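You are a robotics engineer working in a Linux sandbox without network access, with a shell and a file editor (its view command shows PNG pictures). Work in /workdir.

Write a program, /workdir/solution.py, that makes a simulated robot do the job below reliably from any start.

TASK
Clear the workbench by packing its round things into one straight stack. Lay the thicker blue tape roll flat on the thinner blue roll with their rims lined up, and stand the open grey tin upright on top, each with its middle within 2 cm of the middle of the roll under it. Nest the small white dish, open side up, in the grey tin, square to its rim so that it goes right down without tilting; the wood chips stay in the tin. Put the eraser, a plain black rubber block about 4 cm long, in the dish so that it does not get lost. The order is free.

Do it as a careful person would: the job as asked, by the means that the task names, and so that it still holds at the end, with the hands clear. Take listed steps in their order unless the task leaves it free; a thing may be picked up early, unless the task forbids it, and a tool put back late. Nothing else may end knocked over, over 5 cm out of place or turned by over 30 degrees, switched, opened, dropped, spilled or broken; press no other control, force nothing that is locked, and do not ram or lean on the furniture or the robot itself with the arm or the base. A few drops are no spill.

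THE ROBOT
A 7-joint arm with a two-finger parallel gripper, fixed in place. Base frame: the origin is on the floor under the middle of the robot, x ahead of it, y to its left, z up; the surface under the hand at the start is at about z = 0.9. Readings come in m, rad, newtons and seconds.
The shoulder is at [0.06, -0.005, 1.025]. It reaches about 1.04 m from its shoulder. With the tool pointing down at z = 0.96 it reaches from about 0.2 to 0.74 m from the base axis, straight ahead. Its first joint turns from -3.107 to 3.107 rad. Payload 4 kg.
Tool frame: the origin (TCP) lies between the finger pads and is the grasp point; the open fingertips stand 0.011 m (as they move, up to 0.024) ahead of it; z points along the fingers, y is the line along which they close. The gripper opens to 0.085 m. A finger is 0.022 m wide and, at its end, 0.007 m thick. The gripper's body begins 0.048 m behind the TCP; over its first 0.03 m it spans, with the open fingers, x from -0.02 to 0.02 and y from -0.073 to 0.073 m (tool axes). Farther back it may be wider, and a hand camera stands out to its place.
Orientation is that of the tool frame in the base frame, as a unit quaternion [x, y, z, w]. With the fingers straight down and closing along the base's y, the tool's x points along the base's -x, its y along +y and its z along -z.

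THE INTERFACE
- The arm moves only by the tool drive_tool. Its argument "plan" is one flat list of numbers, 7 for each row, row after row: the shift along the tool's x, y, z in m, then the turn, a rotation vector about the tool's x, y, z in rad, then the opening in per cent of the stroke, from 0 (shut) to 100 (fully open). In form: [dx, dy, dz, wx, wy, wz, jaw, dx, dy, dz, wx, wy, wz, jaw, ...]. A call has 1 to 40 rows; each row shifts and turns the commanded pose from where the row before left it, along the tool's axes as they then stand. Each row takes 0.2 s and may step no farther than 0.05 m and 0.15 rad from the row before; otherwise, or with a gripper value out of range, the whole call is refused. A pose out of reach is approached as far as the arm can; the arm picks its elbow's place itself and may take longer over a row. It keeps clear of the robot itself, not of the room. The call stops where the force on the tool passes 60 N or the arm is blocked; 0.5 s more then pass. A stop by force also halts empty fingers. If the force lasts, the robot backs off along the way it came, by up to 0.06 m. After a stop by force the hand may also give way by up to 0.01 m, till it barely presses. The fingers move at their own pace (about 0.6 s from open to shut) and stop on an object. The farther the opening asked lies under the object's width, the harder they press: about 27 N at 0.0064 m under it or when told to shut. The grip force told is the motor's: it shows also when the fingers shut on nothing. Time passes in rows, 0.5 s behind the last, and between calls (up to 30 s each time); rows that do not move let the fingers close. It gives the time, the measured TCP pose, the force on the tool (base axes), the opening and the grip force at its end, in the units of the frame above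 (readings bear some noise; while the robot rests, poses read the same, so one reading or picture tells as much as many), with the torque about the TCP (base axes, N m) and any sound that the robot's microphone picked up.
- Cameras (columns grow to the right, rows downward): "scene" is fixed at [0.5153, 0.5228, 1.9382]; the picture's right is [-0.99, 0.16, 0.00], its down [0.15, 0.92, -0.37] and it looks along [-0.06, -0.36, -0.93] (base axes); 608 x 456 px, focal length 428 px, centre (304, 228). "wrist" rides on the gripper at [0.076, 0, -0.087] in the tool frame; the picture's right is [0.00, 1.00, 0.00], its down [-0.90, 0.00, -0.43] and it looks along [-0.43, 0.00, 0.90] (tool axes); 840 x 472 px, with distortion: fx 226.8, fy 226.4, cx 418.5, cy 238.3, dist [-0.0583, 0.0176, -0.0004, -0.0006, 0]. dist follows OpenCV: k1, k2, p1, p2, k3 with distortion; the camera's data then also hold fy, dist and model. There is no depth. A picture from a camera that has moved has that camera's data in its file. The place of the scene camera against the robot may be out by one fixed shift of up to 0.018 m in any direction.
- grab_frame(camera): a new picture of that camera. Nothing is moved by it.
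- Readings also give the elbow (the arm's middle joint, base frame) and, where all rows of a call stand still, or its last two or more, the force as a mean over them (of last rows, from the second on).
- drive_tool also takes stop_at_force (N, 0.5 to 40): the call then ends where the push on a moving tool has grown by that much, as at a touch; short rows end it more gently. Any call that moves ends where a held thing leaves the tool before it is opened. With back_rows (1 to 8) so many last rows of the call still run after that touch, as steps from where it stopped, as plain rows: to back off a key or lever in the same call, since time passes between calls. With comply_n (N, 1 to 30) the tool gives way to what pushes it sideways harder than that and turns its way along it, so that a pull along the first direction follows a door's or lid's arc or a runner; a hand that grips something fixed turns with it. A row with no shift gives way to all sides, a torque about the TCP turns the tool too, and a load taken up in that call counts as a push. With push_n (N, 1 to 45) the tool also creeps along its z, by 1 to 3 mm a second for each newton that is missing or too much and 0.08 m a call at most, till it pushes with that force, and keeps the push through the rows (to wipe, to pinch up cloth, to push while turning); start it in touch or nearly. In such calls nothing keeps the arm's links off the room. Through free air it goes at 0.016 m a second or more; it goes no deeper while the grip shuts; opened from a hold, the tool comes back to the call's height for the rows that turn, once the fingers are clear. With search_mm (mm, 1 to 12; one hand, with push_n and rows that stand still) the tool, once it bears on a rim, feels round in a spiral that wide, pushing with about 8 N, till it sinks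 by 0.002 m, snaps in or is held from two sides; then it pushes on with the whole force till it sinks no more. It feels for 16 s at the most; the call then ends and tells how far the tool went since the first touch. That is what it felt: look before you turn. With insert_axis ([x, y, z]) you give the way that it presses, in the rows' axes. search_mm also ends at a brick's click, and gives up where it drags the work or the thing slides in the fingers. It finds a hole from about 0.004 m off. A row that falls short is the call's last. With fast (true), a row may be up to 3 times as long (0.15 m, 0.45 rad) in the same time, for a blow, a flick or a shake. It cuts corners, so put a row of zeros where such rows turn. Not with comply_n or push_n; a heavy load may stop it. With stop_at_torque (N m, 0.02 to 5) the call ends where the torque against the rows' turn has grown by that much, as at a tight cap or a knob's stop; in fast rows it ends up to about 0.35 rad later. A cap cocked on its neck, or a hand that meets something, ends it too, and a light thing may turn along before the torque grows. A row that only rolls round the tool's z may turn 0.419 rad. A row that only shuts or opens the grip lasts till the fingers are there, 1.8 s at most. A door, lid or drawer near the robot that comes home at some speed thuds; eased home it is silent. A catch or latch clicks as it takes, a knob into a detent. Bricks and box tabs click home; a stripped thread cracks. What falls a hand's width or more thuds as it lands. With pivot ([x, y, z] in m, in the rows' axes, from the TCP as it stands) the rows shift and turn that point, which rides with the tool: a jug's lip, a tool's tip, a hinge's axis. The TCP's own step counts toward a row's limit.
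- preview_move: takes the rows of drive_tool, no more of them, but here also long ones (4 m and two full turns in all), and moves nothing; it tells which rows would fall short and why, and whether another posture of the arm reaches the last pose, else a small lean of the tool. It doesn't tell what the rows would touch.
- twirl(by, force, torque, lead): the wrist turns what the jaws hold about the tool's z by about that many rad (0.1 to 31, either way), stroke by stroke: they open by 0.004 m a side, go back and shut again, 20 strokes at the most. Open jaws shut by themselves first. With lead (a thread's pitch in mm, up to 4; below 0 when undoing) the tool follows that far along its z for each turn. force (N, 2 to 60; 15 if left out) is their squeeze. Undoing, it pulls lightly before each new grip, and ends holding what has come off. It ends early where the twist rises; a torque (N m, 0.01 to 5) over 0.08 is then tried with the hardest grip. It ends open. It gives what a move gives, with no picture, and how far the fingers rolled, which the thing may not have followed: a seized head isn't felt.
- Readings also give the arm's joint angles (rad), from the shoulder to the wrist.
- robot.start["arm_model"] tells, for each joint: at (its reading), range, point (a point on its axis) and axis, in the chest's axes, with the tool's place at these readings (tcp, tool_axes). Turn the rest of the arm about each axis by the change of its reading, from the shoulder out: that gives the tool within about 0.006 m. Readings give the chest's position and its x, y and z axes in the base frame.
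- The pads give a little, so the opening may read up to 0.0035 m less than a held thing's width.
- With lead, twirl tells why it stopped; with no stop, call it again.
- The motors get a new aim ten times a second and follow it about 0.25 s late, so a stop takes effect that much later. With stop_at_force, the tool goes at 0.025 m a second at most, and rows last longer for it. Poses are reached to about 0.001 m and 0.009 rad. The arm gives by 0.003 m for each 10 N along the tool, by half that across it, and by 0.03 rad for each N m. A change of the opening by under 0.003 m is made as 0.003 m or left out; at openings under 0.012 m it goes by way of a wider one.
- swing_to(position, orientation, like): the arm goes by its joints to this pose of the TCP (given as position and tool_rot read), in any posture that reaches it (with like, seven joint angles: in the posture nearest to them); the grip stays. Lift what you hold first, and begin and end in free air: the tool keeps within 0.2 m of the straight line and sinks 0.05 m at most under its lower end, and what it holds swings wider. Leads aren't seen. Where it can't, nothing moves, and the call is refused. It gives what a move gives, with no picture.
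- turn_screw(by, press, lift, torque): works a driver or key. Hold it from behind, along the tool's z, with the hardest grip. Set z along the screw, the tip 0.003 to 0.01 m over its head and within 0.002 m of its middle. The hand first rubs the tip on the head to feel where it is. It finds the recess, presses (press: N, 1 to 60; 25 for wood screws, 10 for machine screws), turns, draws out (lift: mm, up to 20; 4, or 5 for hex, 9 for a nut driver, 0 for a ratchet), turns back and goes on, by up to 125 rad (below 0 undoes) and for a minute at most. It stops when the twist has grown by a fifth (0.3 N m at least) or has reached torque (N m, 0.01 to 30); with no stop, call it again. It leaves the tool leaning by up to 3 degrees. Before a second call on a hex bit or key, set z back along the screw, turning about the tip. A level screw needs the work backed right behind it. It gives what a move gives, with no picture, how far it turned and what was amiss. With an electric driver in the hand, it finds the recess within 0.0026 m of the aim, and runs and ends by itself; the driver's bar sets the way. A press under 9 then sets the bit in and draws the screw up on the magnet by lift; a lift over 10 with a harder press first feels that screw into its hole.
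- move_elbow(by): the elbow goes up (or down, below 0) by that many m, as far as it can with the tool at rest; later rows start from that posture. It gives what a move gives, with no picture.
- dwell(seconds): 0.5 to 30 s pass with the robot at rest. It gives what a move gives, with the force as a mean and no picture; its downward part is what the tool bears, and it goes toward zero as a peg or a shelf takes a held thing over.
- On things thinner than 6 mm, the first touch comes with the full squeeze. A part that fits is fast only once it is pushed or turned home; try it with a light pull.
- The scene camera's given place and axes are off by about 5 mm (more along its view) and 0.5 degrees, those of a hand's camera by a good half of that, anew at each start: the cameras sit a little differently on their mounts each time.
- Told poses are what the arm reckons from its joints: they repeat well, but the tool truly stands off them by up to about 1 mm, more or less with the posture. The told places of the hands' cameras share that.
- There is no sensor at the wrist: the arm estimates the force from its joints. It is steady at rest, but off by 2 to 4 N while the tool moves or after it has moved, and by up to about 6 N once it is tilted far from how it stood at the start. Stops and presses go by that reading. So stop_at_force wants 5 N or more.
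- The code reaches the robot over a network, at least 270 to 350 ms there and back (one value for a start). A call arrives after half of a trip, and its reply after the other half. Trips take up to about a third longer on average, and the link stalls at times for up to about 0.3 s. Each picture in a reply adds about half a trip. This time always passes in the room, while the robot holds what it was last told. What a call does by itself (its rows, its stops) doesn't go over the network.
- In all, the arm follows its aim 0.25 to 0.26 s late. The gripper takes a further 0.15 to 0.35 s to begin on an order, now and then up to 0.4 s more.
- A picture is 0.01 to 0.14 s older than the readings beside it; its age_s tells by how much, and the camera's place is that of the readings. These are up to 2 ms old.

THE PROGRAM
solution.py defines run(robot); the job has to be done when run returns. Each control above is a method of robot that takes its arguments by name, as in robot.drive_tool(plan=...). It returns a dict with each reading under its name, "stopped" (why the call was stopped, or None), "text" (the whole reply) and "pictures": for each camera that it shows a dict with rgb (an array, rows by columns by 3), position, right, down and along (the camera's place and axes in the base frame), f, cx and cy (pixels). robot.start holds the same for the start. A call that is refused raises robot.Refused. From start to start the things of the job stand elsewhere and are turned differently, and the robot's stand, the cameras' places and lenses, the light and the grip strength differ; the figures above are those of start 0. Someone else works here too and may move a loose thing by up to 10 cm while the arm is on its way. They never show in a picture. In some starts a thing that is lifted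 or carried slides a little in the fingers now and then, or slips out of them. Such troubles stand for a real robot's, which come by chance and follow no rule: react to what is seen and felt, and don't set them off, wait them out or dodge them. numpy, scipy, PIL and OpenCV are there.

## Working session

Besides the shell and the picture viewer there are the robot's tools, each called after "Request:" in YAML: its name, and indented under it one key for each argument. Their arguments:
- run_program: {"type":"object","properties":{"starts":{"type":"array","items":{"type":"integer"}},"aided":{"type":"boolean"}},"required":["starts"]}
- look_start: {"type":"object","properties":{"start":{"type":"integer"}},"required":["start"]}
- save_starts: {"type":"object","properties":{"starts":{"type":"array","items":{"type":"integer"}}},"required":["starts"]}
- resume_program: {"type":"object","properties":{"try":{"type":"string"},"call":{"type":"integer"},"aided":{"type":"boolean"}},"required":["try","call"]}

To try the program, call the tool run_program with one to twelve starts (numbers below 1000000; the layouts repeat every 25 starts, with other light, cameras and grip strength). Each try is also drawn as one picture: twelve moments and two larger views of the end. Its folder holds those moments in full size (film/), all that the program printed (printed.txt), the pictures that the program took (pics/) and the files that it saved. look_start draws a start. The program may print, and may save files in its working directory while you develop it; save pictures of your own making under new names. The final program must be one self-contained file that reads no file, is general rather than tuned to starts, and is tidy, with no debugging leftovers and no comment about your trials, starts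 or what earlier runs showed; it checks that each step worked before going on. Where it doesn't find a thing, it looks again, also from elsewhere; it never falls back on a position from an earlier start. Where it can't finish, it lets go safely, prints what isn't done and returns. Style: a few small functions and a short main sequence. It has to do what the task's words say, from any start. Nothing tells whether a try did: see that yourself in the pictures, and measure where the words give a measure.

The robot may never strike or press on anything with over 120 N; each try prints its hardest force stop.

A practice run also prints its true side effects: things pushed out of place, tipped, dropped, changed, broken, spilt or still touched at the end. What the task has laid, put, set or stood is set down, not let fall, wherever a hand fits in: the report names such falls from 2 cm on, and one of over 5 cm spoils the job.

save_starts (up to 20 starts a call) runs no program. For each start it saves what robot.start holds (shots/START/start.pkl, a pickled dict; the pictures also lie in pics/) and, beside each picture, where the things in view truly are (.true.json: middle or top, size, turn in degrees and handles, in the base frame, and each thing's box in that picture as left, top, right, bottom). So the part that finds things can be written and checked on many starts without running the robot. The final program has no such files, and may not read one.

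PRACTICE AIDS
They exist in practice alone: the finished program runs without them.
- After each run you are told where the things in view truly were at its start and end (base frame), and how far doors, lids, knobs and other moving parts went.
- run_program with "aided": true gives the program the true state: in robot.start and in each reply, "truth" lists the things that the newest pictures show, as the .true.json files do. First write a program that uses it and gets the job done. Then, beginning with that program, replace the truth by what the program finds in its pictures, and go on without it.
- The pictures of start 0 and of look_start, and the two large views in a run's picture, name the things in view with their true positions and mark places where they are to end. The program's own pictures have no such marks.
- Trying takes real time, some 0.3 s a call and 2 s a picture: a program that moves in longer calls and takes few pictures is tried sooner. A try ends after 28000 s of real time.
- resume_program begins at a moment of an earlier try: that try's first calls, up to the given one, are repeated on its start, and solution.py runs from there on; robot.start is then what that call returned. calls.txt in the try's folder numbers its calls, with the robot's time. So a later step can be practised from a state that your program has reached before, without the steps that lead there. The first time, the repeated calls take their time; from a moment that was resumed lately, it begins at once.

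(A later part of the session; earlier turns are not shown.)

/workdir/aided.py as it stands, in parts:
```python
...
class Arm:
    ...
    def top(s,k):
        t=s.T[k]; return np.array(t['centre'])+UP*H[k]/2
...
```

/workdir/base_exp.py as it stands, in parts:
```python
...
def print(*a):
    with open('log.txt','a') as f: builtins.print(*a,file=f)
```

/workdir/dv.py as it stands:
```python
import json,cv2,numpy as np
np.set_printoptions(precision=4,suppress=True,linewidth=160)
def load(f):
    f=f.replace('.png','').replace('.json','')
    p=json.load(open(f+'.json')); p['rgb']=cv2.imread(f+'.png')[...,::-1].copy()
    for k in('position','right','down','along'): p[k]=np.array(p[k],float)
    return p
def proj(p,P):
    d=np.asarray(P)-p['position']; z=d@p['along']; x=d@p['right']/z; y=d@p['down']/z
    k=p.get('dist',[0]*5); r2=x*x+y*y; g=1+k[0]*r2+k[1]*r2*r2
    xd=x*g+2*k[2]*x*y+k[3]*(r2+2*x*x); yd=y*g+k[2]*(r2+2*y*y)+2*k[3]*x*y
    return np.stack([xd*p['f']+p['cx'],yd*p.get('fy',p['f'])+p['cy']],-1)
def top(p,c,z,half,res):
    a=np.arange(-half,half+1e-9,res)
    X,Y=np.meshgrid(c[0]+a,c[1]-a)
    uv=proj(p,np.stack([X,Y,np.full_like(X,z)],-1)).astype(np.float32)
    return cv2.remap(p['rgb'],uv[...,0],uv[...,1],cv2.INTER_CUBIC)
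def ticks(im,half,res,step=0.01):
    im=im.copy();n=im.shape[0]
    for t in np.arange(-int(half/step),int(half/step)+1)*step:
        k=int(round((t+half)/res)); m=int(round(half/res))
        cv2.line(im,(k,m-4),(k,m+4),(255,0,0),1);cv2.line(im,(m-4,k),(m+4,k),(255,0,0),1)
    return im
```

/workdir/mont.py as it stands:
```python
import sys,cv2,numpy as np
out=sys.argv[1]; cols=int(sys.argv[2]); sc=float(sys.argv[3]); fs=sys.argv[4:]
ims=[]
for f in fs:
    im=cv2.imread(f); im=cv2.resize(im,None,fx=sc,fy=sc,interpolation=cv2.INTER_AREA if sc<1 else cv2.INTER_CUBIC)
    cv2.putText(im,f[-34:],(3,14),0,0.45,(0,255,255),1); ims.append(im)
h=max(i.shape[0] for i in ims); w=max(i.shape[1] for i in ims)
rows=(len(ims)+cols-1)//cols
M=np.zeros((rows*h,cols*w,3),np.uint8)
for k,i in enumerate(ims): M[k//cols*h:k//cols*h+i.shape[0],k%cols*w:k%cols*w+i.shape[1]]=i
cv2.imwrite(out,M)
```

View /workdir/v/m.png

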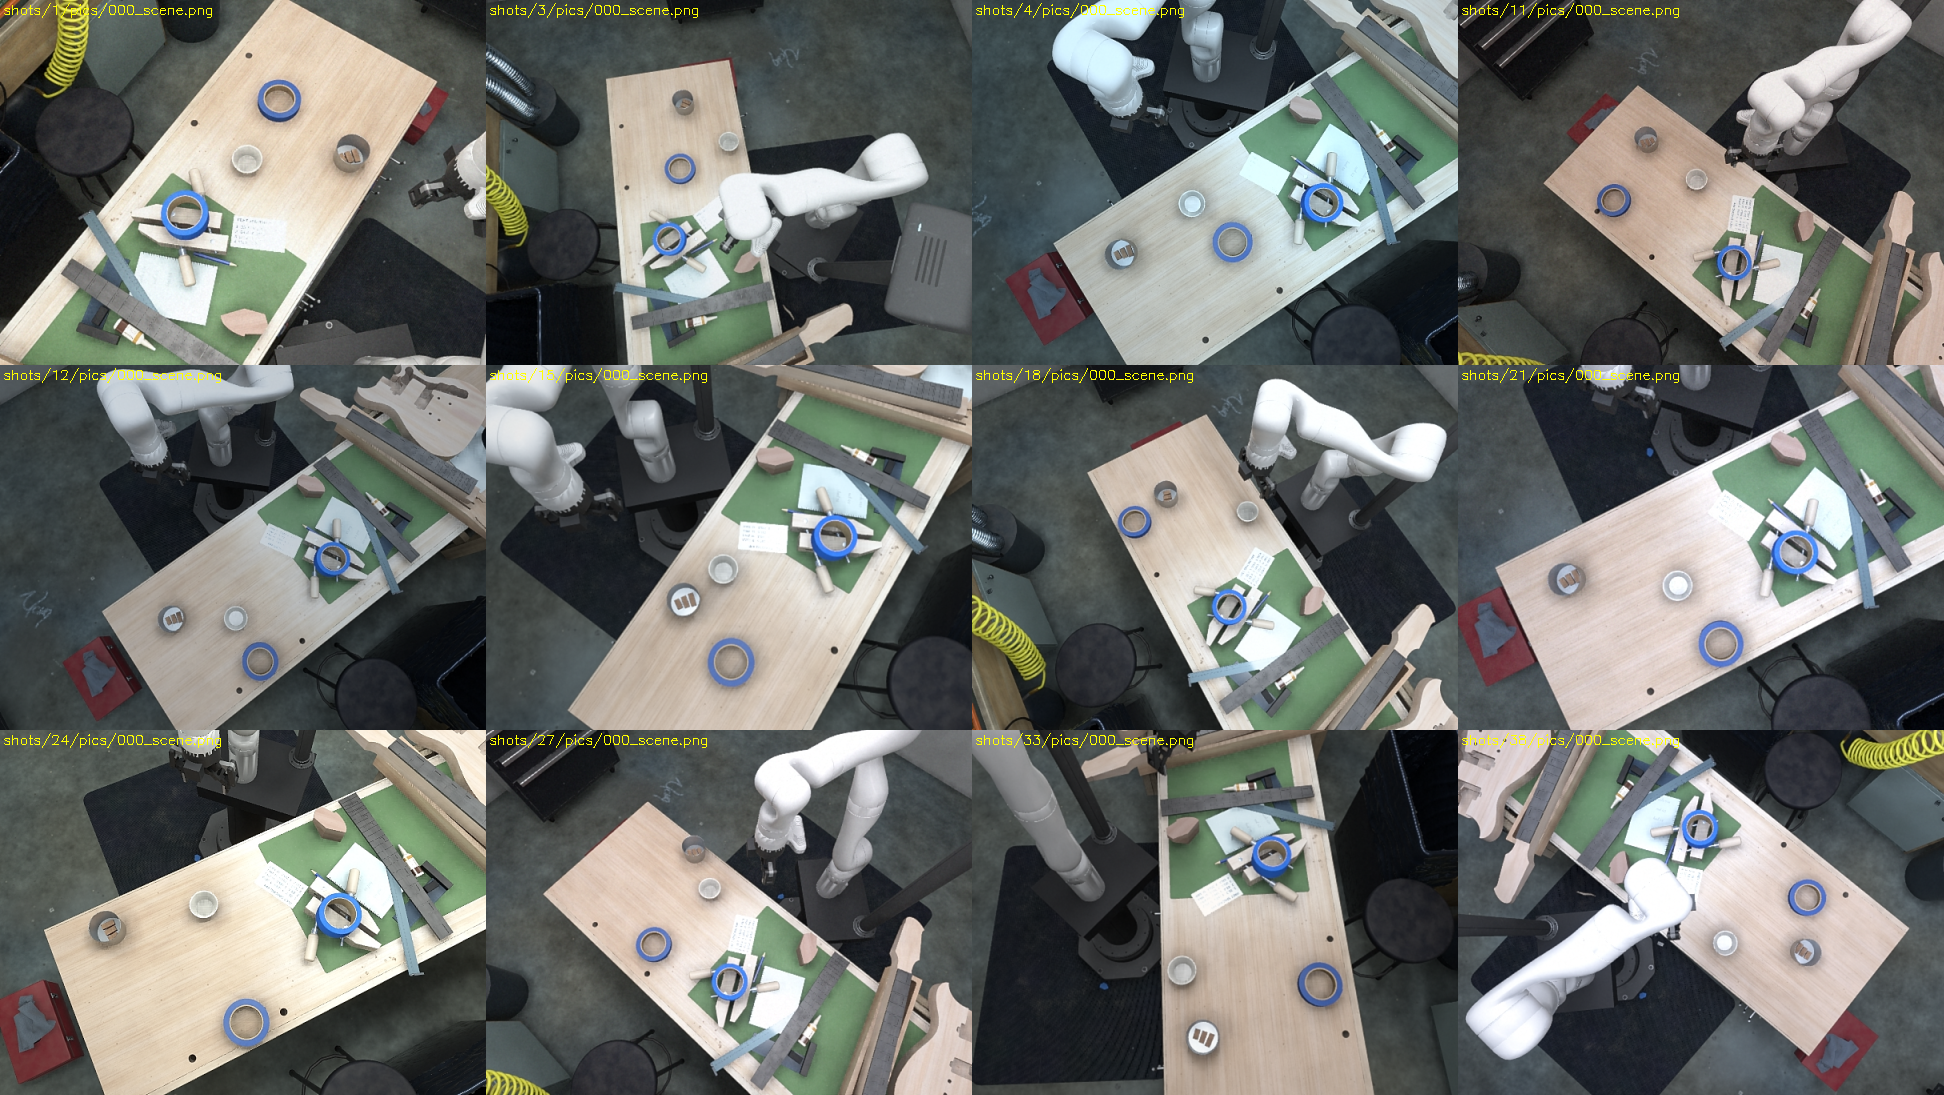

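```bash
cd /workdir && cat > ds.py <<'E'
import json,glob,os,numpy as np
from dv import *
def run_pics(d):
    fs=sorted(f for f in glob.glob(d+'/pics/*.png') if not os.path.basename(f).startswith('000_'))
    fs.sort(key=lambda f:int(os.path.basename(f).split('_')[0]))
    L=[json.loads(l) for l in open(d+'/pics.jsonl')]
    assert len(fs)==len(L),(d,len(fs),len(L))
    for f,l in zip(fs,L): l['file']=f
    return L
E
python3 -c "
from ds import *
L=run_pics('runs/010_start3')
print(' '.join(L[i]['file'] for i in (0,1,2,9,10,12,16,18,19,20,22,26,27,30,31,33,34,37)))" > v/l.txt; python3 mont.py v/m.png 3 0.76 $(cat v/l.txt)
```

```text
(no output)
```

View /workdir/v/m.png

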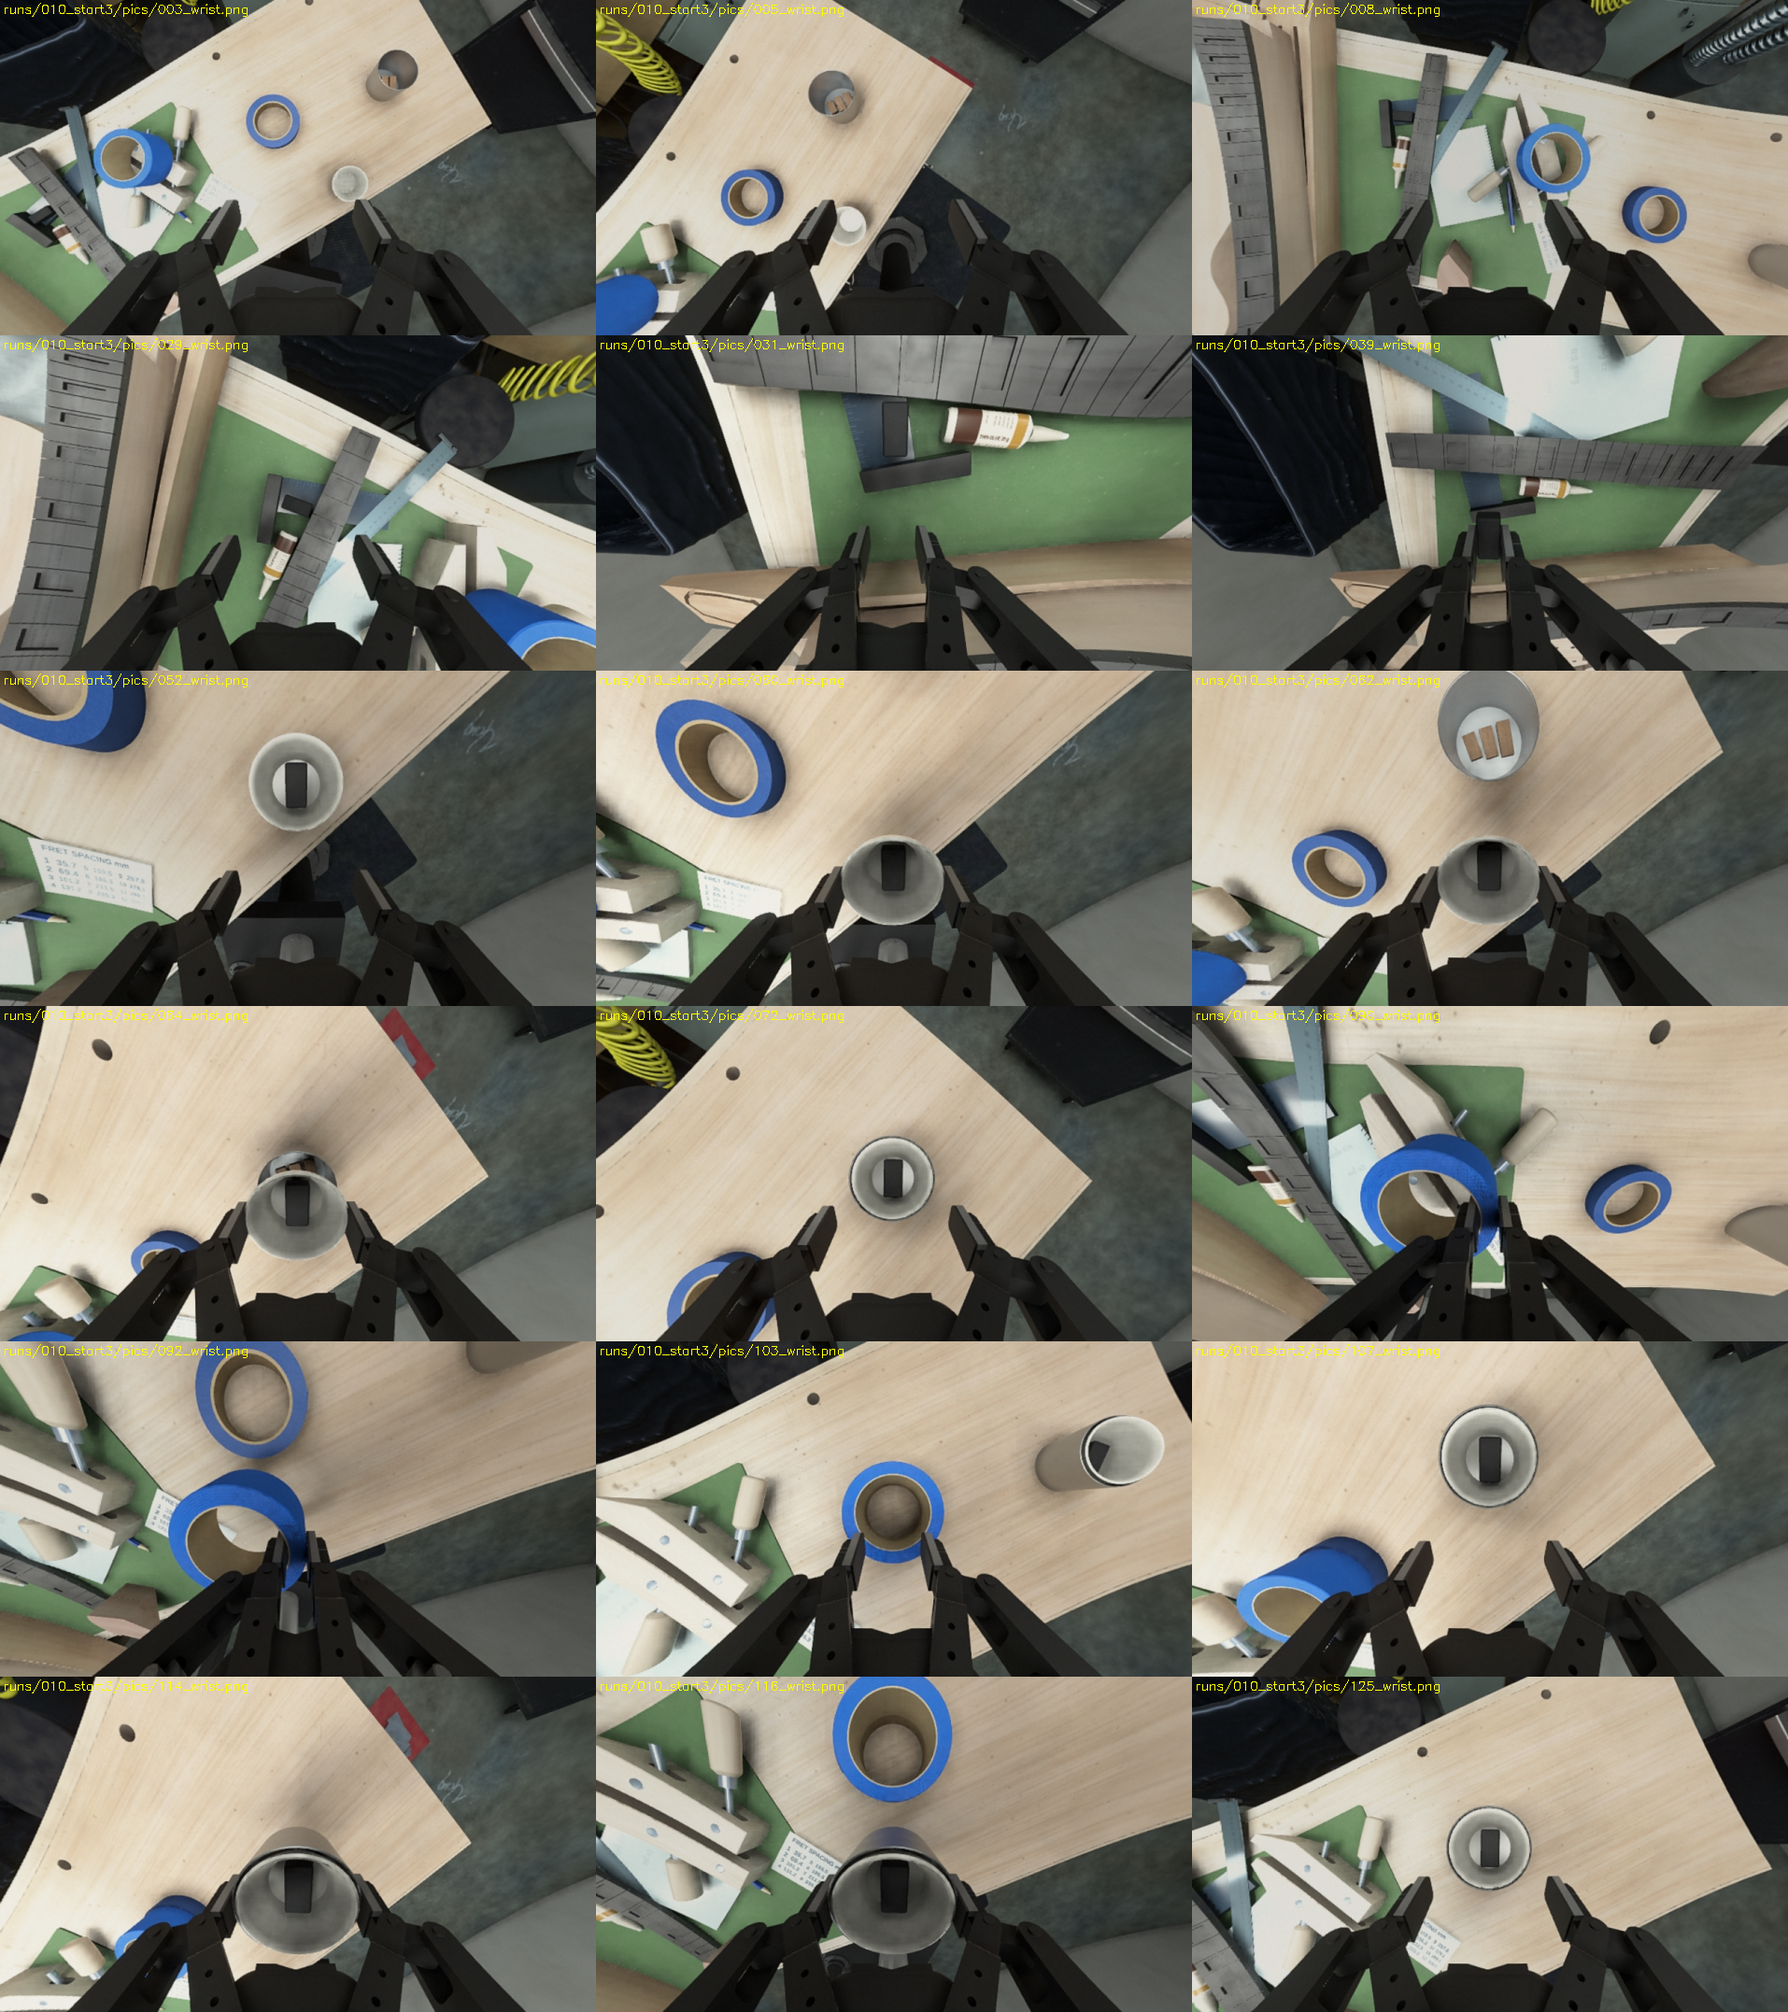

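```bash
cd /workdir && cat > z1.py <<'E'
from ds import *
H={'thick':0.048,'thin':0.025,'tin':0.06,'dish':0.037,'eraser':0.012}
rows=[]
for d in ['009_start24','010_start3','010_start7','010_start11']:
    L={(l['tag'],l['cam']):l for l in run_pics('runs/'+d)}
    row=[]
    for tag,k in (('sight_dish','dish'),('held_dish','dish'),('standoff_dish','tin'),('sight_tin_full','tin'),('held_tin','tin')):
        l=L[tag,'wrist']; p=load(l['file']); c=np.array(l['truth'][k]['centre']); 
        row.append(top(p,c,c[2]+H[k]/2,0.048,0.00025))
    rows.append(np.hstack(row))
cv2.imwrite('v/m.png',np.vstack(rows)[...,::-1])
E
python3 z1.py
```

```text
(no output)
```

View /workdir/v/m.png

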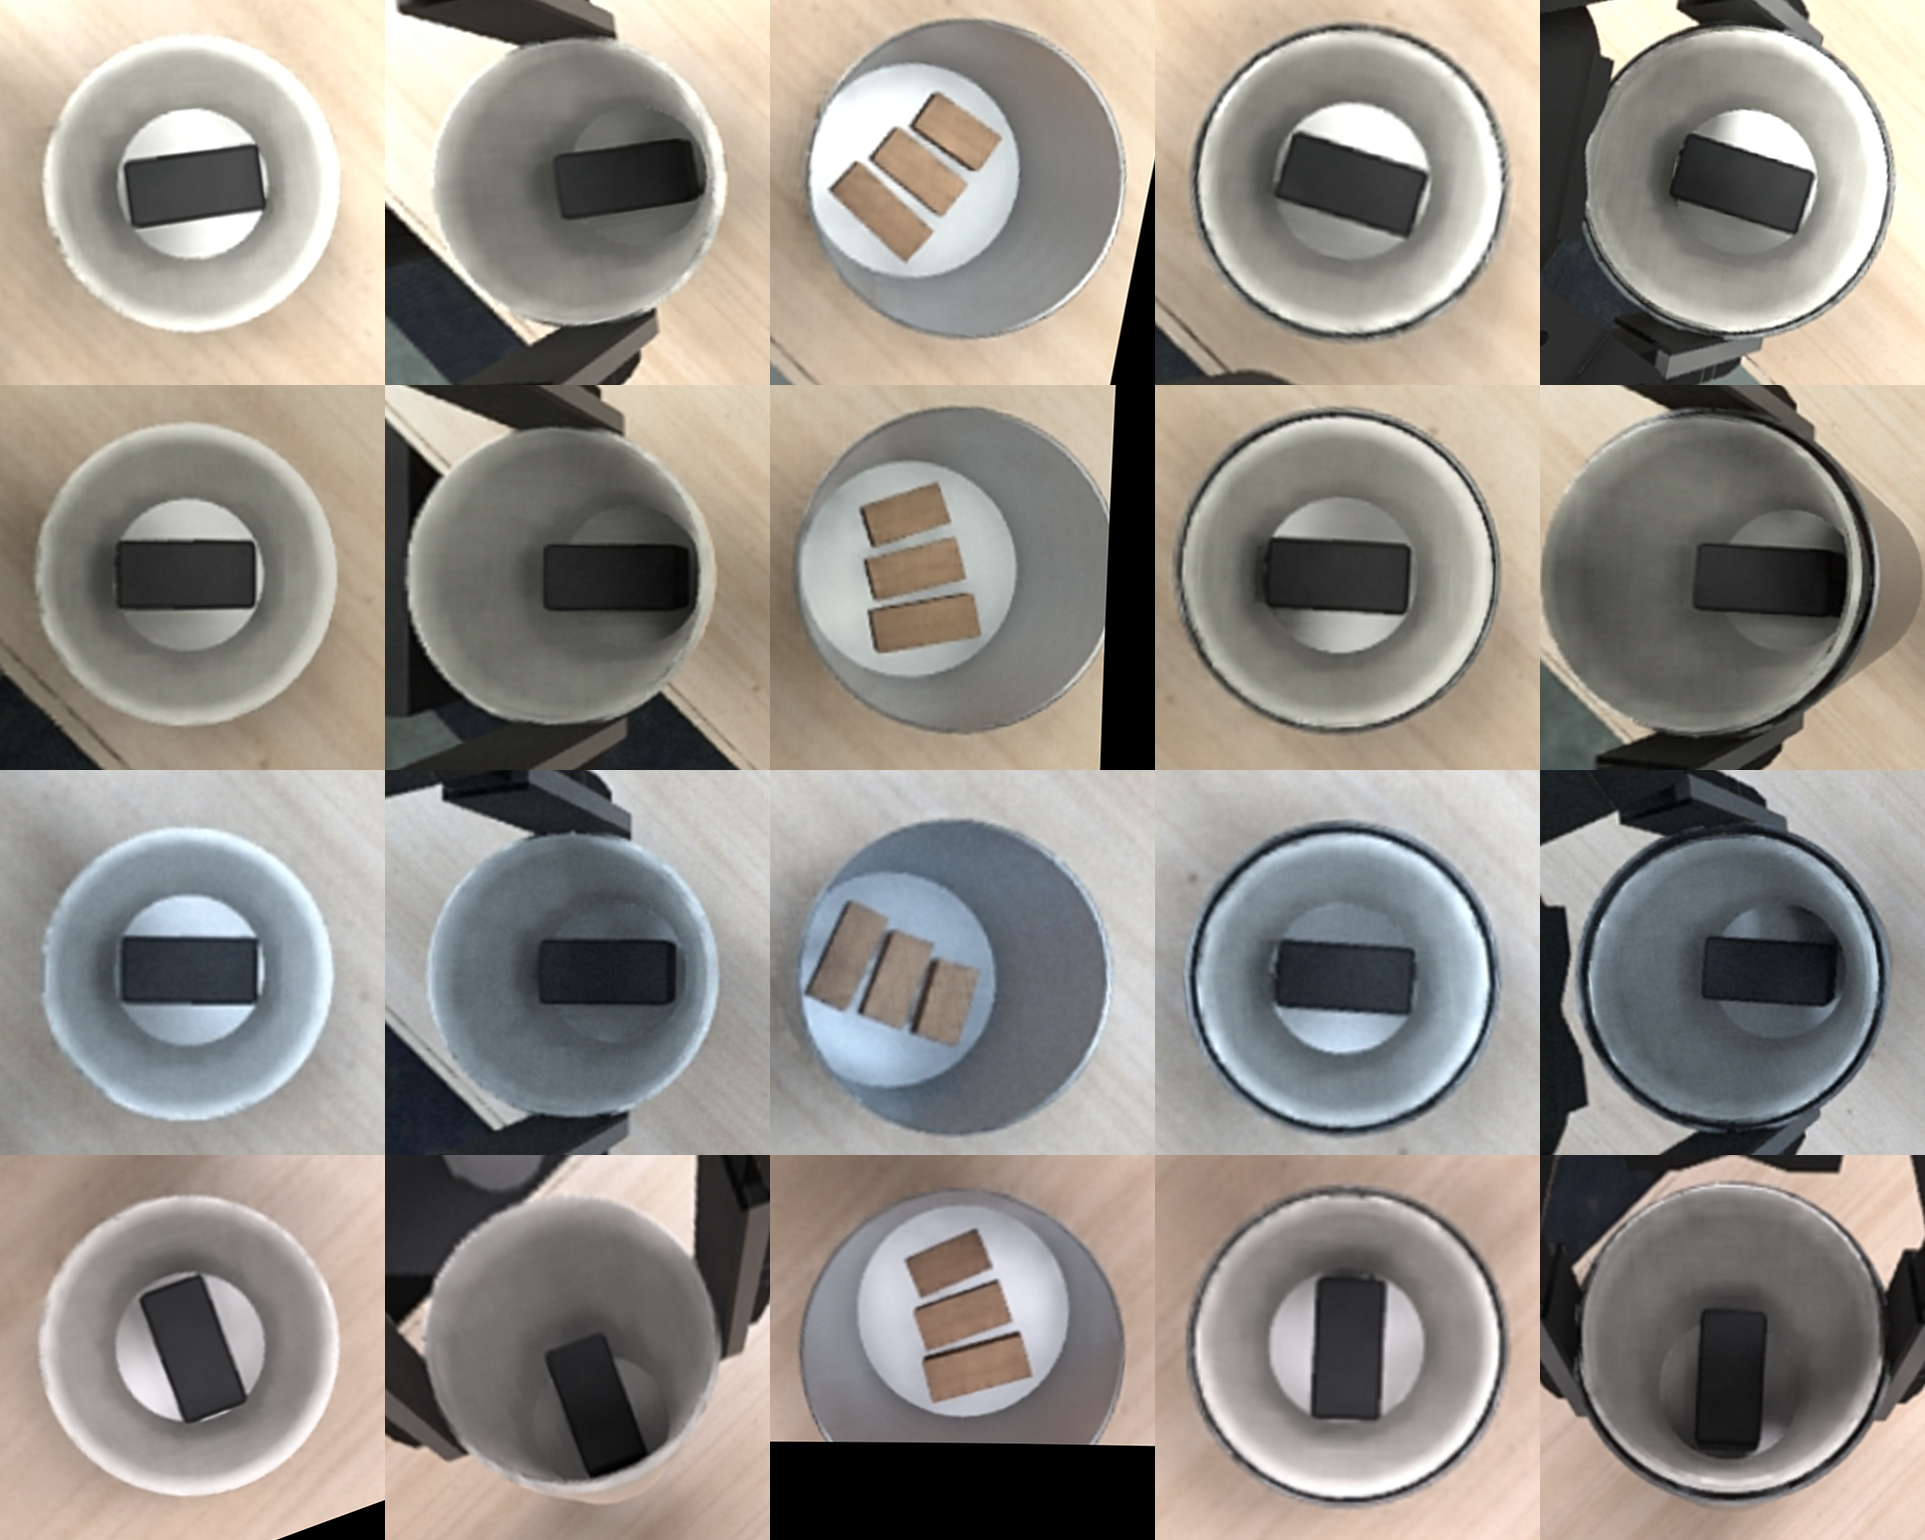

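```bash
cd /workdir && cat > vis.py <<'E'
import cv2
import numpy as np
from scipy.optimize import least_squares
from scipy.spatial.transform import Rotation
UP = np.array([0.0, 0.0, 1.0])

class View:
    def __init__(self, picture, mount=np.zeros(6)):
        self.picture = picture
        self.rgb = cv2.GaussianBlur(np.asarray(picture['rgb'], np.float32), (0, 0), 0.6)
        self.remount(mount)
    def remount(self, mount):
        axes = np.array([self.picture[k] for k in ('right', 'down', 'along')]).T
        self.eye = self.picture['position'] + axes @ mount[:3]
        self.axes = axes @ Rotation.from_rotvec(mount[3:]).as_matrix()
    def rays(self, points):
        return (points - self.eye) @ self.axes
    def pixels(self, points):
        pic, rays = self.picture, self.rays(points)
        x, y = np.moveaxis(rays[..., :2] / np.maximum(rays[..., 2:], 1e-3), -1, 0)
        k1, k2, p1, p2 = pic.get('dist', [0] * 4)[:4]
        rr = x * x + y * y
        gain = 1 + k1 * rr + k2 * rr * rr
        u = (x * gain + 2 * p1 * x * y + p2 * (rr + 2 * x * x)) * pic['f'] + pic['cx']
        v = (y * gain + 2 * p2 * x * y + p1 * (rr + 2 * y * y)) * pic.get('fy', pic['f']) + pic['cy']
        return u.astype(np.float32), v.astype(np.float32)
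    def colours(self, points):
        return cv2.remap(self.rgb, *self.pixels(points), cv2.INTER_LINEAR, borderValue=(np.nan,) * 3)
    def hit(self, rays, point, normal=UP):
        rays = rays @ self.axes.T
        return self.eye + rays * ((point - self.eye) @ normal / (rays @ normal))[:, None]

def blueness(rgb):
    return (rgb[..., 2] - rgb[..., 0]) / (rgb[..., 2] + rgb[..., 0] + 20)
def blue_step(rgb):
    return np.gradient(rgb[..., 2] - rgb[..., 0], axis=1)
def any_step(rgb):
    d=np.gradient(rgb, axis=1); m=d.mean(-1,keepdims=True)
    return np.sqrt(m[...,0]**2+9*((d-m)**2).mean(-1))
def edge_rays(view, points, normals, reach, step):
    offsets = np.arange(-reach, reach+1e-9, 0.0002)
    grid = points[:, None] + offsets[:, None] * normals[:, None]
    strength = np.nan_to_num(step(view.colours(grid)))
    best = strength.argmax(1)
    good = (best > 0) & (best < len(offsets) - 1) & (strength.max(1) > 0.5)
    return view.rays(grid[np.arange(len(grid)), best][good])
def spokes(normal=UP,n=120):
    a = np.linspace(0, 2 * np.pi, n, endpoint=False)
    s=np.stack([np.cos(a), np.sin(a), 0 * a], 1)
    s=s-np.outer(s@normal,normal)
    return s/np.linalg.norm(s,axis=1)[:,None]
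def rim_rays(view, centre, radius, reach, step, normal=UP):
    s=spokes(normal)
    return edge_rays(view, centre + radius * s, s, reach, step)
def rim_misfit(view, rays, centre, radius, normal=UP):
    return np.linalg.norm(view.hit(rays, centre, normal) - centre, axis=1) - radius
def robust(f,x0):
    return least_squares(f,x0,loss='cauchy',f_scale=0.0004,x_scale=0.001).x
E
cat > t1.py <<'E'
from ds import *
from vis import *
H={'thick':0.048,'thin':0.025,'tin':0.06,'dish':0.037,'eraser':0.012}
def calib(views,c,r=0.0385):
    x=np.r_[c,r,np.zeros(6)]
    sig=np.array([.003,.003,.004,.005,.005,.005])
    for reach in(0.008,0.004,0.002):
        for v in views: v.remount(x[4:])
        rays=[rim_rays(v,x[:3],x[3],reach,blue_step) for v in views]
        def f(x):
            for v in views: v.remount(x[4:])
            return np.concatenate([rim_misfit(v,q,x[:3],x[3]) for v,q in zip(views,rays)])
        x=least_squares(lambda x:np.r_[f(x),x[4:]/sig*0.0005],x,loss='soft_l1',f_scale=0.0004,x_scale=0.001).x
    return x,f(x)
def fit(v,c,r,step):
    x=np.r_[c[:2],r]
    for reach in(0.004,0.002,0.001):
        q=rim_rays(v,np.r_[x[:2],c[2]],x[2],reach,step)
        f=lambda x:rim_misfit(v,q,np.r_[x[:2],c[2]],x[2])
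        x=robust(f,x)
    return x,(abs(f(x))<0.0005).sum()/120
import sys
for d in ['009_start24','010_start3','010_start7','010_start11','010_start12','010_start18','010_start24']:
    L=run_pics('runs/'+d); C=[l for l in L if l['tag']=='calib']
    c=np.array(C[0]['truth']['thick']['centre'])+UP*0.024
    x,res=calib([View(load(l['file'])) for l in C],c)
    print(d,'err',((x[:3]-c)*1000).round(1),'r %.4f'%x[3],'mount',(x[4:]*1000).round(1),'res %.2f'%(np.median(abs(res))*1000),len(res))
    for l in L:
        if l['tag'].startswith('sight') and 'eraser' not in l['tag']:
            k=l['tag'].split('_')[1]; c=np.array(l['truth'][k]['centre'])+UP*H[k]/2
            o=[]
            for m in(x[4:],np.zeros(6)):
                y,g=fit(View(load(l['file']),m),c,{'dish':0.0365,'tin':0.0395}.get(k,0.0385),blue_step if k in('thin','thick') else any_step)
                o.append('%s r %.4f g %.2f'%(((y[:2]-c[:2])*1000).round(1),y[2],g))
            print('    %-20s'%l['tag'],'   raw '.join(o))
E
python3 t1.py
```

```text
009_start24 err [0.2 1.  2.4] r 0.0386 mount [ 3.1  0.3 -0.7  4.3 -3.9 -2.6] res 0.05 600
    sight_dish           [0.7 0. ] r 0.0373 g 0.97   raw [-0.2  2.4] r 0.0371 g 0.98
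    sight_tin_nested     [0.5 0.5] r 0.0380 g 1.00   raw [0.6 2.9] r 0.0378 g 0.99
    sight_thin           [1.  0.8] r 0.0415 g 1.00   raw [-0.1  3.1] r 0.0413 g 1.00
    sight_thick          [0.1 1.1] r 0.0392 g 0.71   raw [-1.9  2.7] r 0.0390 g 0.71
    sight_thick_stacked  [1.3 1.2] r 0.0393 g 0.74   raw [0.1 3.5] r 0.0392 g 0.75
    sight_tin_full       [0.4 0.2] r 0.0379 g 1.00   raw [0.7 2.7] r 0.0378 g 1.00
    sight_tin_stacked    [0.8 0.6] r 0.0379 g 1.00   raw [-0.3  2.9] r 0.0378 g 1.00
010_start3 err [-0.   0.8  2.2] r 0.0387 mount [ 0.7 -2.3  1.5  1.9 -0.8  3.9] res 0.04 600
    sight_dish           [ 0.4 -0. ] r 0.0372 g 0.97   raw [-1.6  0.8] r 0.0378 g 0.95
    sight_tin_nested     [-0.5  0.4] r 0.0379 g 0.98   raw [-3.1  1.1] r 0.0383 g 0.99
    sight_thin           [0.2 0.3] r 0.0415 g 1.00   raw [-2.5 -0. ] r 0.0420 g 1.00
    sight_thick          [-0.   0.9] r 0.0392 g 1.00   raw [-1.8  0.2] r 0.0399 g 1.00
    sight_thick_stacked  [0.1 0.6] r 0.0393 g 0.93   raw [-2.6  0.3] r 0.0397 g 0.93
    sight_tin_full       [-0.4  0.4] r 0.0381 g 0.97   raw [-2.4  1.3] r 0.0387 g 0.97
    sight_tin_stacked    [ 0.3 -0.3] r 0.0380 g 0.99   raw [-2.4 -0.6] r 0.0384 g 0.99
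010_start7 err [-0.2 -0.1  0.9] r 0.0388 mount [-3.6 -0.2 -1.7  3.4  2.2  2.9] res 0.17 600
    sight_dish           [-0.4  0.3] r 0.0370 g 0.89   raw [-1.4 -2.9] r 0.0366 g 0.90
    sight_tin_nested     [-0.6 -0.8] r 0.0370 g 0.98   raw [-1.1 -2.7] r 0.0376 g 0.57
    sight_thin           [-1.1 -0.3] r 0.0414 g 1.00   raw [-0.3 -3.5] r 0.0409 g 1.00
    sight_thick          [-0.4 -0. ] r 0.0390 g 0.99   raw [ 0.8 -3.2] r 0.0386 g 1.00
    sight_thick_stacked  [-0.8 -0.6] r 0.0390 g 0.94   raw [-0.1 -3.8] r 0.0386 g 0.94
    sight_tin_full       [-0.6 -1.1] r 0.0370 g 0.98   raw [-1.5 -3.3] r 0.0375 g 0.62
    sight_tin_stacked    [-0.4  0. ] r 0.0370 g 0.99   raw [-0.3 -2.3] r 0.0374 g 0.61
010_start11 err [-0.3 -0.6 -1.5] r 0.0395 mount [ 0.8 -2.3  1.  -6.6 -2.3 -0.7] res 0.17 600
    sight_dish           [-1.  -0.4] r 0.0370 g 0.97   raw [-0.8  0.5] r 0.0375 g 0.98
    sight_tin_nested     [-0.4 -0.5] r 0.0377 g 0.99   raw [0.  0.7] r 0.0379 g 0.98
    sight_thin           [-0.8 -0.5] r 0.0416 g 1.00   raw [-0.7  0.7] r 0.0418 g 1.00
    sight_thick          [-0.2 -0.6] r 0.0391 g 0.99   raw [-0.7  0.3] r 0.0395 g 1.00
    sight_thick_stacked  [-0.8 -0.4] r 0.0393 g 0.93   raw [-0.7  0.8] r 0.0395 g 0.93
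    sight_tin_full       [-0.5 -0.7] r 0.0376 g 0.98   raw [-0.1  0.4] r 0.0379 g 0.98
    sight_tin_stacked    [-2.1 -0.3] r 0.0378 g 0.99   raw [-2.   0.9] r 0.0380 g 0.99
010_start12 err [0.4 0.6 2.7] r 0.0386 mount [-0.1 -0.3  5.7  5.1 -0.6 -2.4] res 0.04 600
    sight_dish           [0.2 1. ] r 0.0373 g 0.93   raw [1.2 1. ] r 0.0389 g 0.93
010_start18 err [ 1.  -0.4 -0.4] r 0.0392 mount [-2.1  2.1 -0.2  0.  -5.8 -0.8] res 0.17 600
    sight_dish           [ 0.3 -0.8] r 0.0369 g 0.94   raw [ 1.7 -3.8] r 0.0366 g 0.97
    sight_tin_nested     [ 1.6 -0.2] r 0.0381 g 0.50   raw [ 0.4 -2.5] r 0.0380 g 0.41
    sight_thin           [ 0.8 -0.3] r 0.0414 g 1.00   raw [ 1.9 -3.8] r 0.0414 g 1.00
    sight_thick          [ 0.7 -0.5] r 0.0390 g 0.99   raw [ 3.7 -2.5] r 0.0388 g 1.00
    sight_thick_stacked  [-3.5  0.9] r 0.0378 g 0.48   raw [-2.4 -2.4] r 0.0376 g 0.50
    sight_tin_full       [ 1.2 -0.4] r 0.0381 g 0.57   raw [ 1.2 -2.7] r 0.0384 g 0.43
010_start24 err [0.  1.2 2.4] r 0.0386 mount [ 2.5  0.4 -0.7  4.5 -1.9  2.3] res 0.05 600
    sight_dish           [0.5 0.2] r 0.0373 g 0.99   raw [-0.4  2.4] r 0.0371 g 0.99
```

```bash
cd /workdir && for d in runs/*; do echo "== $d $(ls $d | tr '\n' ' ')"; done | cut -c1-150; python3 - <<'E'
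import json,glob,re
for d in sorted(glob.glob('/workdir/runs/*')):
    try:
        L=[json.loads(l) for l in open(d+'/pics.jsonl')]
    except: continue
    for l in L:
        if l['tag'] in('sight_tin_nested','sight_tin_stacked'):
            T=l['truth']; print(d[-12:],l['tag'],'dz %.3f'%(T['dish']['centre'][2]-T['tin']['centre'][2]),'tilt',T['dish']['tilt'],'dyaw %.1f'%((T['dish']['yaw']-T['tin']['yaw'])%(360/14)), T['dish']['size'],T['tin']['size'])
print(T['dish'],T['tin'])
E
for d in runs/00[4-8]*; do echo == $d; cat $d/log.txt $d/printed.txt 2>/dev/null | grep -E "dish|tin" | grep -E "yaw" | tail -4 | cut -c1-170; done; grep -h -A0 "chip" shots/0/pics/000_scene.true.json | head -3; python3 -c "
import json
d=json.load(open('shots/0/pics/000_scene.true.json'))
for t in (d if isinstance(d,list) else d['things']):
    if 'chip' in t['name'] or 'tin' in t['name']: print(t)"
```

```text
== runs/003_start0 calls.txt film film.png pics printed.txt solution.py 
== runs/004_start0 calls.txt film film.png pics printed.txt solution.py 
== runs/005_start0 calls.txt film film.png pics printed.txt solution.py 
== runs/006_start0 calls.txt film film.png pics printed.txt solution.py 
== runs/006_start1 calls.txt film film.png pics printed.txt solution.py 
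== runs/006_start14 calls.txt film film.png pics printed.txt solution.py 
== runs/006_start15 calls.txt film film.png pics printed.txt solution.py 
== runs/006_start2 calls.txt film film.png pics printed.txt solution.py 
== runs/006_start4 calls.txt film film.png pics printed.txt solution.py 
== runs/006_start5 calls.txt film film.png pics printed.txt solution.py 
== runs/006_start8 calls.txt film film.png pics printed.txt solution.py 
== runs/007_start0 calls.txt film film.png log.txt pics printed.txt solution.py 
== runs/007_start8 calls.txt film film.png log.txt pics printed.txt solution.py 
== runs/008_start0 calls.txt film film.png pics pics.jsonl printed.txt solution.py 
== runs/008_start24 calls.txt film film.png pics pics.jsonl printed.txt solution.py 
== runs/009_start24 calls.txt film film.png g.pkl log.txt pics pics.jsonl printed.txt solution.py 
== runs/010_start11 calls.txt film film.png g.pkl log.txt pics pics.jsonl printed.txt solution.py 
== runs/010_start12 calls.txt film film.png g.pkl log.txt pics pics.jsonl printed.txt solution.py 
== runs/010_start18 calls.txt film film.png g.pkl log.txt pics pics.jsonl printed.txt solution.py 
== runs/010_start24 calls.txt film film.png g.pkl log.txt pics pics.jsonl printed.txt solution.py 
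== runs/010_start3 calls.txt film film.png g.pkl log.txt pics pics.jsonl printed.txt solution.py 
== runs/010_start7 calls.txt film film.png g.pkl log.txt pics pics.jsonl printed.txt solution.py 
/009_start24 sight_tin_nested dz 0.015 tilt 1 dyaw 10.9 [0.074, 0.072, 0.037] [0.08, 0.078, 0.06]
/009_start24 sight_tin_stacked dz 0.016 tilt 1 dyaw 10.9 [0.074, 0.072, 0.037] [0.08, 0.078, 0.06]
/010_start11 sight_tin_nested dz 0.014 tilt 1 dyaw 4.6 [0.074, 0.072, 0.037] [0.08, 0.078, 0.06]
/010_start11 sight_tin_stacked dz 0.015 tilt 2 dyaw 4.6 [0.074, 0.072, 0.037] [0.08, 0.078, 0.06]
/010_start18 sight_tin_nested dz 0.032 tilt 35 dyaw 24.9 [0.074, 0.072, 0.037] [0.08, 0.078, 0.06]
s/010_start3 sight_tin_nested dz 0.015 tilt 1 dyaw 15.7 [0.074, 0.072, 0.037] [0.08, 0.078, 0.06]
s/010_start3 sight_tin_stacked dz 0.015 tilt 1 dyaw 15.7 [0.074, 0.072, 0.037] [0.08, 0.078, 0.06]
s/010_start7 sight_tin_nested dz 0.012 tilt 1 dyaw 0.0 [0.074, 0.072, 0.037] [0.08, 0.078, 0.06]
s/010_start7 sight_tin_stacked dz 0.012 tilt 1 dyaw 0.0 [0.074, 0.072, 0.037] [0.08, 0.078, 0.06]
{'name': 'white oil dish', 'centre': [0.691, 0.308, 1.015], 'size': [0.074, 0.072, 0.037], 'yaw': -96.0, 'tilt': 1, 'foot_top_z': [0.995, 1.035]} {'name': 'scrap tin', 'centre': [0.691, 0.308, 1.003], 'size': [0.08, 0.078, 0.06], 'yaw': -96.0, 'tilt': 0, 'foot_top_z': [0.973, 1.033]}
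== runs/004_start0
     scrap tin [0.663, -0.085, 0.93] tilt 0 yaw -63.0 [0.9, 0.96]
     white oil dish [0.663, -0.085, 0.942] tilt 0 yaw 39.0 [0.924, 0.961]
     scrap tin [0.663, -0.085, 0.93] tilt 0 yaw -63.0 [0.9, 0.96]
     white oil dish [0.663, -0.085, 0.942] tilt 0 yaw 39.0 [0.924, 0.961]
== runs/005_start0
     scrap tin [0.661, -0.092, 0.93] tilt 0 yaw -91.0 [0.9, 0.96]
     white oil dish [0.661, -0.092, 0.941] tilt 0 yaw 12.0 [0.922, 0.96]
     scrap tin [0.661, -0.092, 0.93] tilt 0 yaw -91.0 [0.9, 0.96]
     white oil dish [0.661, -0.092, 0.941] tilt 0 yaw 12.0 [0.922, 0.96]
== runs/006_start0
     scrap tin [0.664, -0.084, 0.93] tilt 0 yaw -63.0 [0.9, 0.96]
     white oil dish [0.665, -0.084, 0.949] tilt 1 yaw 40.0 [0.93, 0.968]
     scrap tin [0.664, -0.084, 0.93] tilt 0 yaw -63.0 [0.9, 0.96]
     white oil dish [0.665, -0.084, 0.942] tilt 2 yaw 40.0 [0.922, 0.962]
== runs/006_start1
     scrap tin [0.574, -0.048, 0.93] tilt 0 yaw 3.0 [0.9, 0.96]
     white oil dish [0.617, 0.119, 0.918] tilt 0 yaw 31.0 [0.9, 0.937]
     scrap tin [0.574, -0.048, 0.93] tilt 0 yaw 3.0 [0.9, 0.96]
     white oil dish [0.617, 0.119, 0.918] tilt 0 yaw 31.0 [0.9, 0.937]
== runs/006_start14
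     scrap tin [0.657, -0.111, 0.93] tilt 0 yaw -121.0 [0.9, 0.96]
     white oil dish [0.657, -0.11, 0.948] tilt 1 yaw -172.0 [0.929, 0.967]
     scrap tin [0.657, -0.111, 0.93] tilt 0 yaw -121.0 [0.9, 0.96]
     white oil dish [0.657, -0.11, 0.942] tilt 1 yaw -172.0 [0.922, 0.961]
== runs/006_start15
     scrap tin [0.517, 0.015, 0.93] tilt 0 yaw -174.0 [0.9, 0.96]
     white oil dish [0.517, 0.015, 0.948] tilt 0 yaw -141.0 [0.93, 0.967]
     scrap tin [0.517, 0.015, 0.93] tilt 0 yaw -173.0 [0.9, 0.96]
     white oil dish [0.517, 0.016, 0.945] tilt 1 yaw -141.0 [0.926, 0.964]
== runs/006_start2
     scrap tin [0.574, -0.102, 0.93] tilt 0 yaw 104.0 [0.9, 0.96]
     white oil dish [0.575, -0.102, 0.948] tilt 1 yaw 23.0 [0.928, 0.967]
     scrap tin [0.574, -0.102, 0.93] tilt 0 yaw 104.0 [0.9, 0.96]
     white oil dish [0.575, -0.102, 0.942] tilt 3 yaw 27.0 [0.922, 0.963]
== runs/006_start4
     scrap tin [0.696, -0.1, 0.93] tilt 0 yaw -147.0 [0.9, 0.96]
     white oil dish [0.562, 0.049, 0.93] tilt 73 yaw 86.0 [0.878, 0.982]
     scrap tin [0.696, -0.1, 0.93] tilt 0 yaw -147.0 [0.9, 0.96]
     white oil dish [0.562, 0.049, 0.93] tilt 73 yaw 86.0 [0.878, 0.982]
== runs/006_start5
     scrap tin [0.672, -0.025, 0.93] tilt 0 yaw -172.0 [0.9, 0.96]
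     white oil dish [0.637, 0.171, 0.918] tilt 0 yaw -33.0 [0.9, 0.937]
     scrap tin [0.672, -0.025, 0.93] tilt 0 yaw -172.0 [0.9, 0.96]
     white oil dish [0.637, 0.171, 0.918] tilt 0 yaw -33.0 [0.9, 0.937]
== runs/006_start8
     scrap tin [0.653, -0.102, 0.93] tilt 0 yaw 108.0 [0.9, 0.96]
     white oil dish [0.653, -0.102, 0.949] tilt 0 yaw -83.0 [0.93, 0.968]
     scrap tin [0.653, -0.102, 0.93] tilt 0 yaw 108.0 [0.9, 0.96]
     white oil dish [0.653, -0.102, 0.945] tilt 1 yaw -82.0 [0.926, 0.965]
== runs/007_start0
     white oil dish [0.667, -0.084, 0.939] tilt 2 yaw 40.0 [0.919, 0.96]
     white oil dish [0.666, -0.084, 0.939] tilt 2 yaw 40.0 [0.919, 0.96]
     scrap tin [0.666, -0.084, 0.93] tilt 0 yaw -63.0 [0.9, 0.96]
     white oil dish [0.666, -0.084, 0.939] tilt 2 yaw 40.0 [0.919, 0.96]
== runs/007_start8
     white oil dish [0.655, -0.103, 0.94] tilt 1 yaw -98.0 [0.92, 0.959]
     white oil dish [0.655, -0.103, 0.94] tilt 1 yaw -98.0 [0.92, 0.959]
     scrap tin [0.654, -0.102, 0.93] tilt 0 yaw 108.0 [0.9, 0.96]
     white oil dish [0.654, -0.102, 0.94] tilt 1 yaw -98.0 [0.92, 0.959]
== runs/008_start0
== runs/008_start24
{"time_s": 0.0, "things": [{"name": "blue masking tape roll", "centre": [0.48, 0.37, 0.971], "size": [0.104, 0.104, 0.048], "yaw": -45.0, "tilt": 0, "foot_top_z": [0.946, 0.995], "box": [285, 297, 332, 347]}, {"name": "masking tape", "centre": [0.699, 0.198, 0.912], "size": [0.112, 0.112, 0.025], "yaw": 42.0, "tilt": 0, "foot_top_z": [0.9, 0.925], "box": [186, 248, 234, 294]}, {"name": "scrap tin", "centre": [0.664, -0.084, 0.93], "size": [0.08, 0.078, 0.06], "yaw": -63.0, "tilt": 0, "foot_top_z": [0.9, 0.96], "box": [196, 148, 230, 184]}, {"name": "white oil dish", "centre": [0.62, 0.04, 0.918], "size": [0.074, 0.072, 0.037], "yaw": 40.0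, "tilt": 0, "foot_top_z": [0.9, 0.937], "box": [220, 192, 249, 220]}, {"name": "black eraser", "centre": [0.303, 0.592, 0.914], "size": [0.04, 0.02, 0.012], "yaw": -39.0, "tilt": 0, "foot_top_z": [0.908, 0.92], "box": [394, 406, 414, 424]}, {"name": "fret spacing card", "centre": [0.425, 0.21, 0.902], "size": [0.127, 0.076, 0.0], "yaw": -107.0, "tilt": 0, "foot_top_z": [0.902, 0.903], "box": [302, 235, 338, 286]}, {"name": "blue pencil", "centre": [0.381, 0.32, 0.906], "size": [0.107, 0.009, 0.008], "yaw": -117.0, "tilt": 0, "foot_top_z": [0.902, 0.91], "box": [337, 280, 351, 322]}, {"name": "mahogany offcut", "centre": [0.228, 0.281, 0.933], "size": [0.095, 0.057, 0.061], "yaw": -90.0, "tilt": 0, "foot_top_z": [0.902, 0.963], "box": [391, 249, 419, 295]}, {"name": "wooden handscrew clamp", "centre": [0.438, 0.387, 0.925], "size": [0.207, 0.037, 0.044], "yaw": -108.0, "tilt": 0, "foot_top_z": [0.902, 0.947], "box": [313, 283, 342, 376]}, {"name": "inner handscrew handle", "centre": [0.38, 0.39, 0.927], "handles": [[0.359, 0.388, 0.927]], "moves": "turns", "axis": [-1.0, -0.1, 0.01], "pivot": [0.414, 0.393, 0.927], "now": -0.0, "shut_open": [0.0, 360.0], "box": [284, 316, 374, 347]}, {"name": "outer handscrew handle", "centre": [0.553, 0.333, 0.926], "handles": [[0.575, 0.335, 0.925]], "moves": "turns", "axis": [1.0, 0.1, -0.01], "pivot": [0.52, 0.33, 0.926], "now": -0.0, "shut_open": [0.0, 360.0], "box": [253, 296, 342, 326]}, {"name": "handscrew jaw", "centre": [0.49, 0.386, 0.925], "moves": "turns", "axis": [0.01, 0.0, 1.0], "pivot": [0.496, 0.401, 0.924], "now": -0.0, "shut_open": [-12.0, 38.0], "box": [292, 289, 319, 385]}, {"name": "spiral notepad", "centre": [0.336, 0.428, 0.905], "size": [0.183, 0.132, 0.006], "yaw": -111.0, "tilt": 0, "foot_top_z": [0.902, 0.908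], "box": [338, 298, 406, 386]}, {"name": "loose ebony fretboard", "centre": [0.268, 0.483, 0.912], "size": [0.47, 0.059, 0.006], "yaw": -132.0, "tilt": 2, "foot_top_z": [0.902, 0.923], "box": [347, 272, 463, 456]}, {"name": "wood chip", "centre": [0.648, -0.092, 0.908], "size": [0.034, 0.014, 0.009], "yaw": -63.0, "tilt": 0, "foot_top_z": [0.904, 0.913], "box": [215, 161, 224, 171]}, {"name": "wood chip", "centre": [0.664, -0.084, 0.908], "size": [0.03, 0.014, 0.009], "yaw": -59.0, "tilt": 0, "foot_top_z": [0.904, 0.913], "box": [210, 165, 219, 173]}]}
{'name': 'scrap tin', 'centre': [0.664, -0.084, 0.93], 'size': [0.08, 0.078, 0.06], 'yaw': -63.0, 'tilt': 0, 'foot_top_z': [0.9, 0.96], 'box': [196, 148, 230, 184]}
{'name': 'wood chip', 'centre': [0.648, -0.092, 0.908], 'size': [0.034, 0.014, 0.009], 'yaw': -63.0, 'tilt': 0, 'foot_top_z': [0.904, 0.913], 'box': [215, 161, 224, 171]}
{'name': 'wood chip', 'centre': [0.664, -0.084, 0.908], 'size': [0.03, 0.014, 0.009], 'yaw': -59.0, 'tilt': 0, 'foot_top_z': [0.904, 0.913], 'box': [210, 165, 219, 173]}
```

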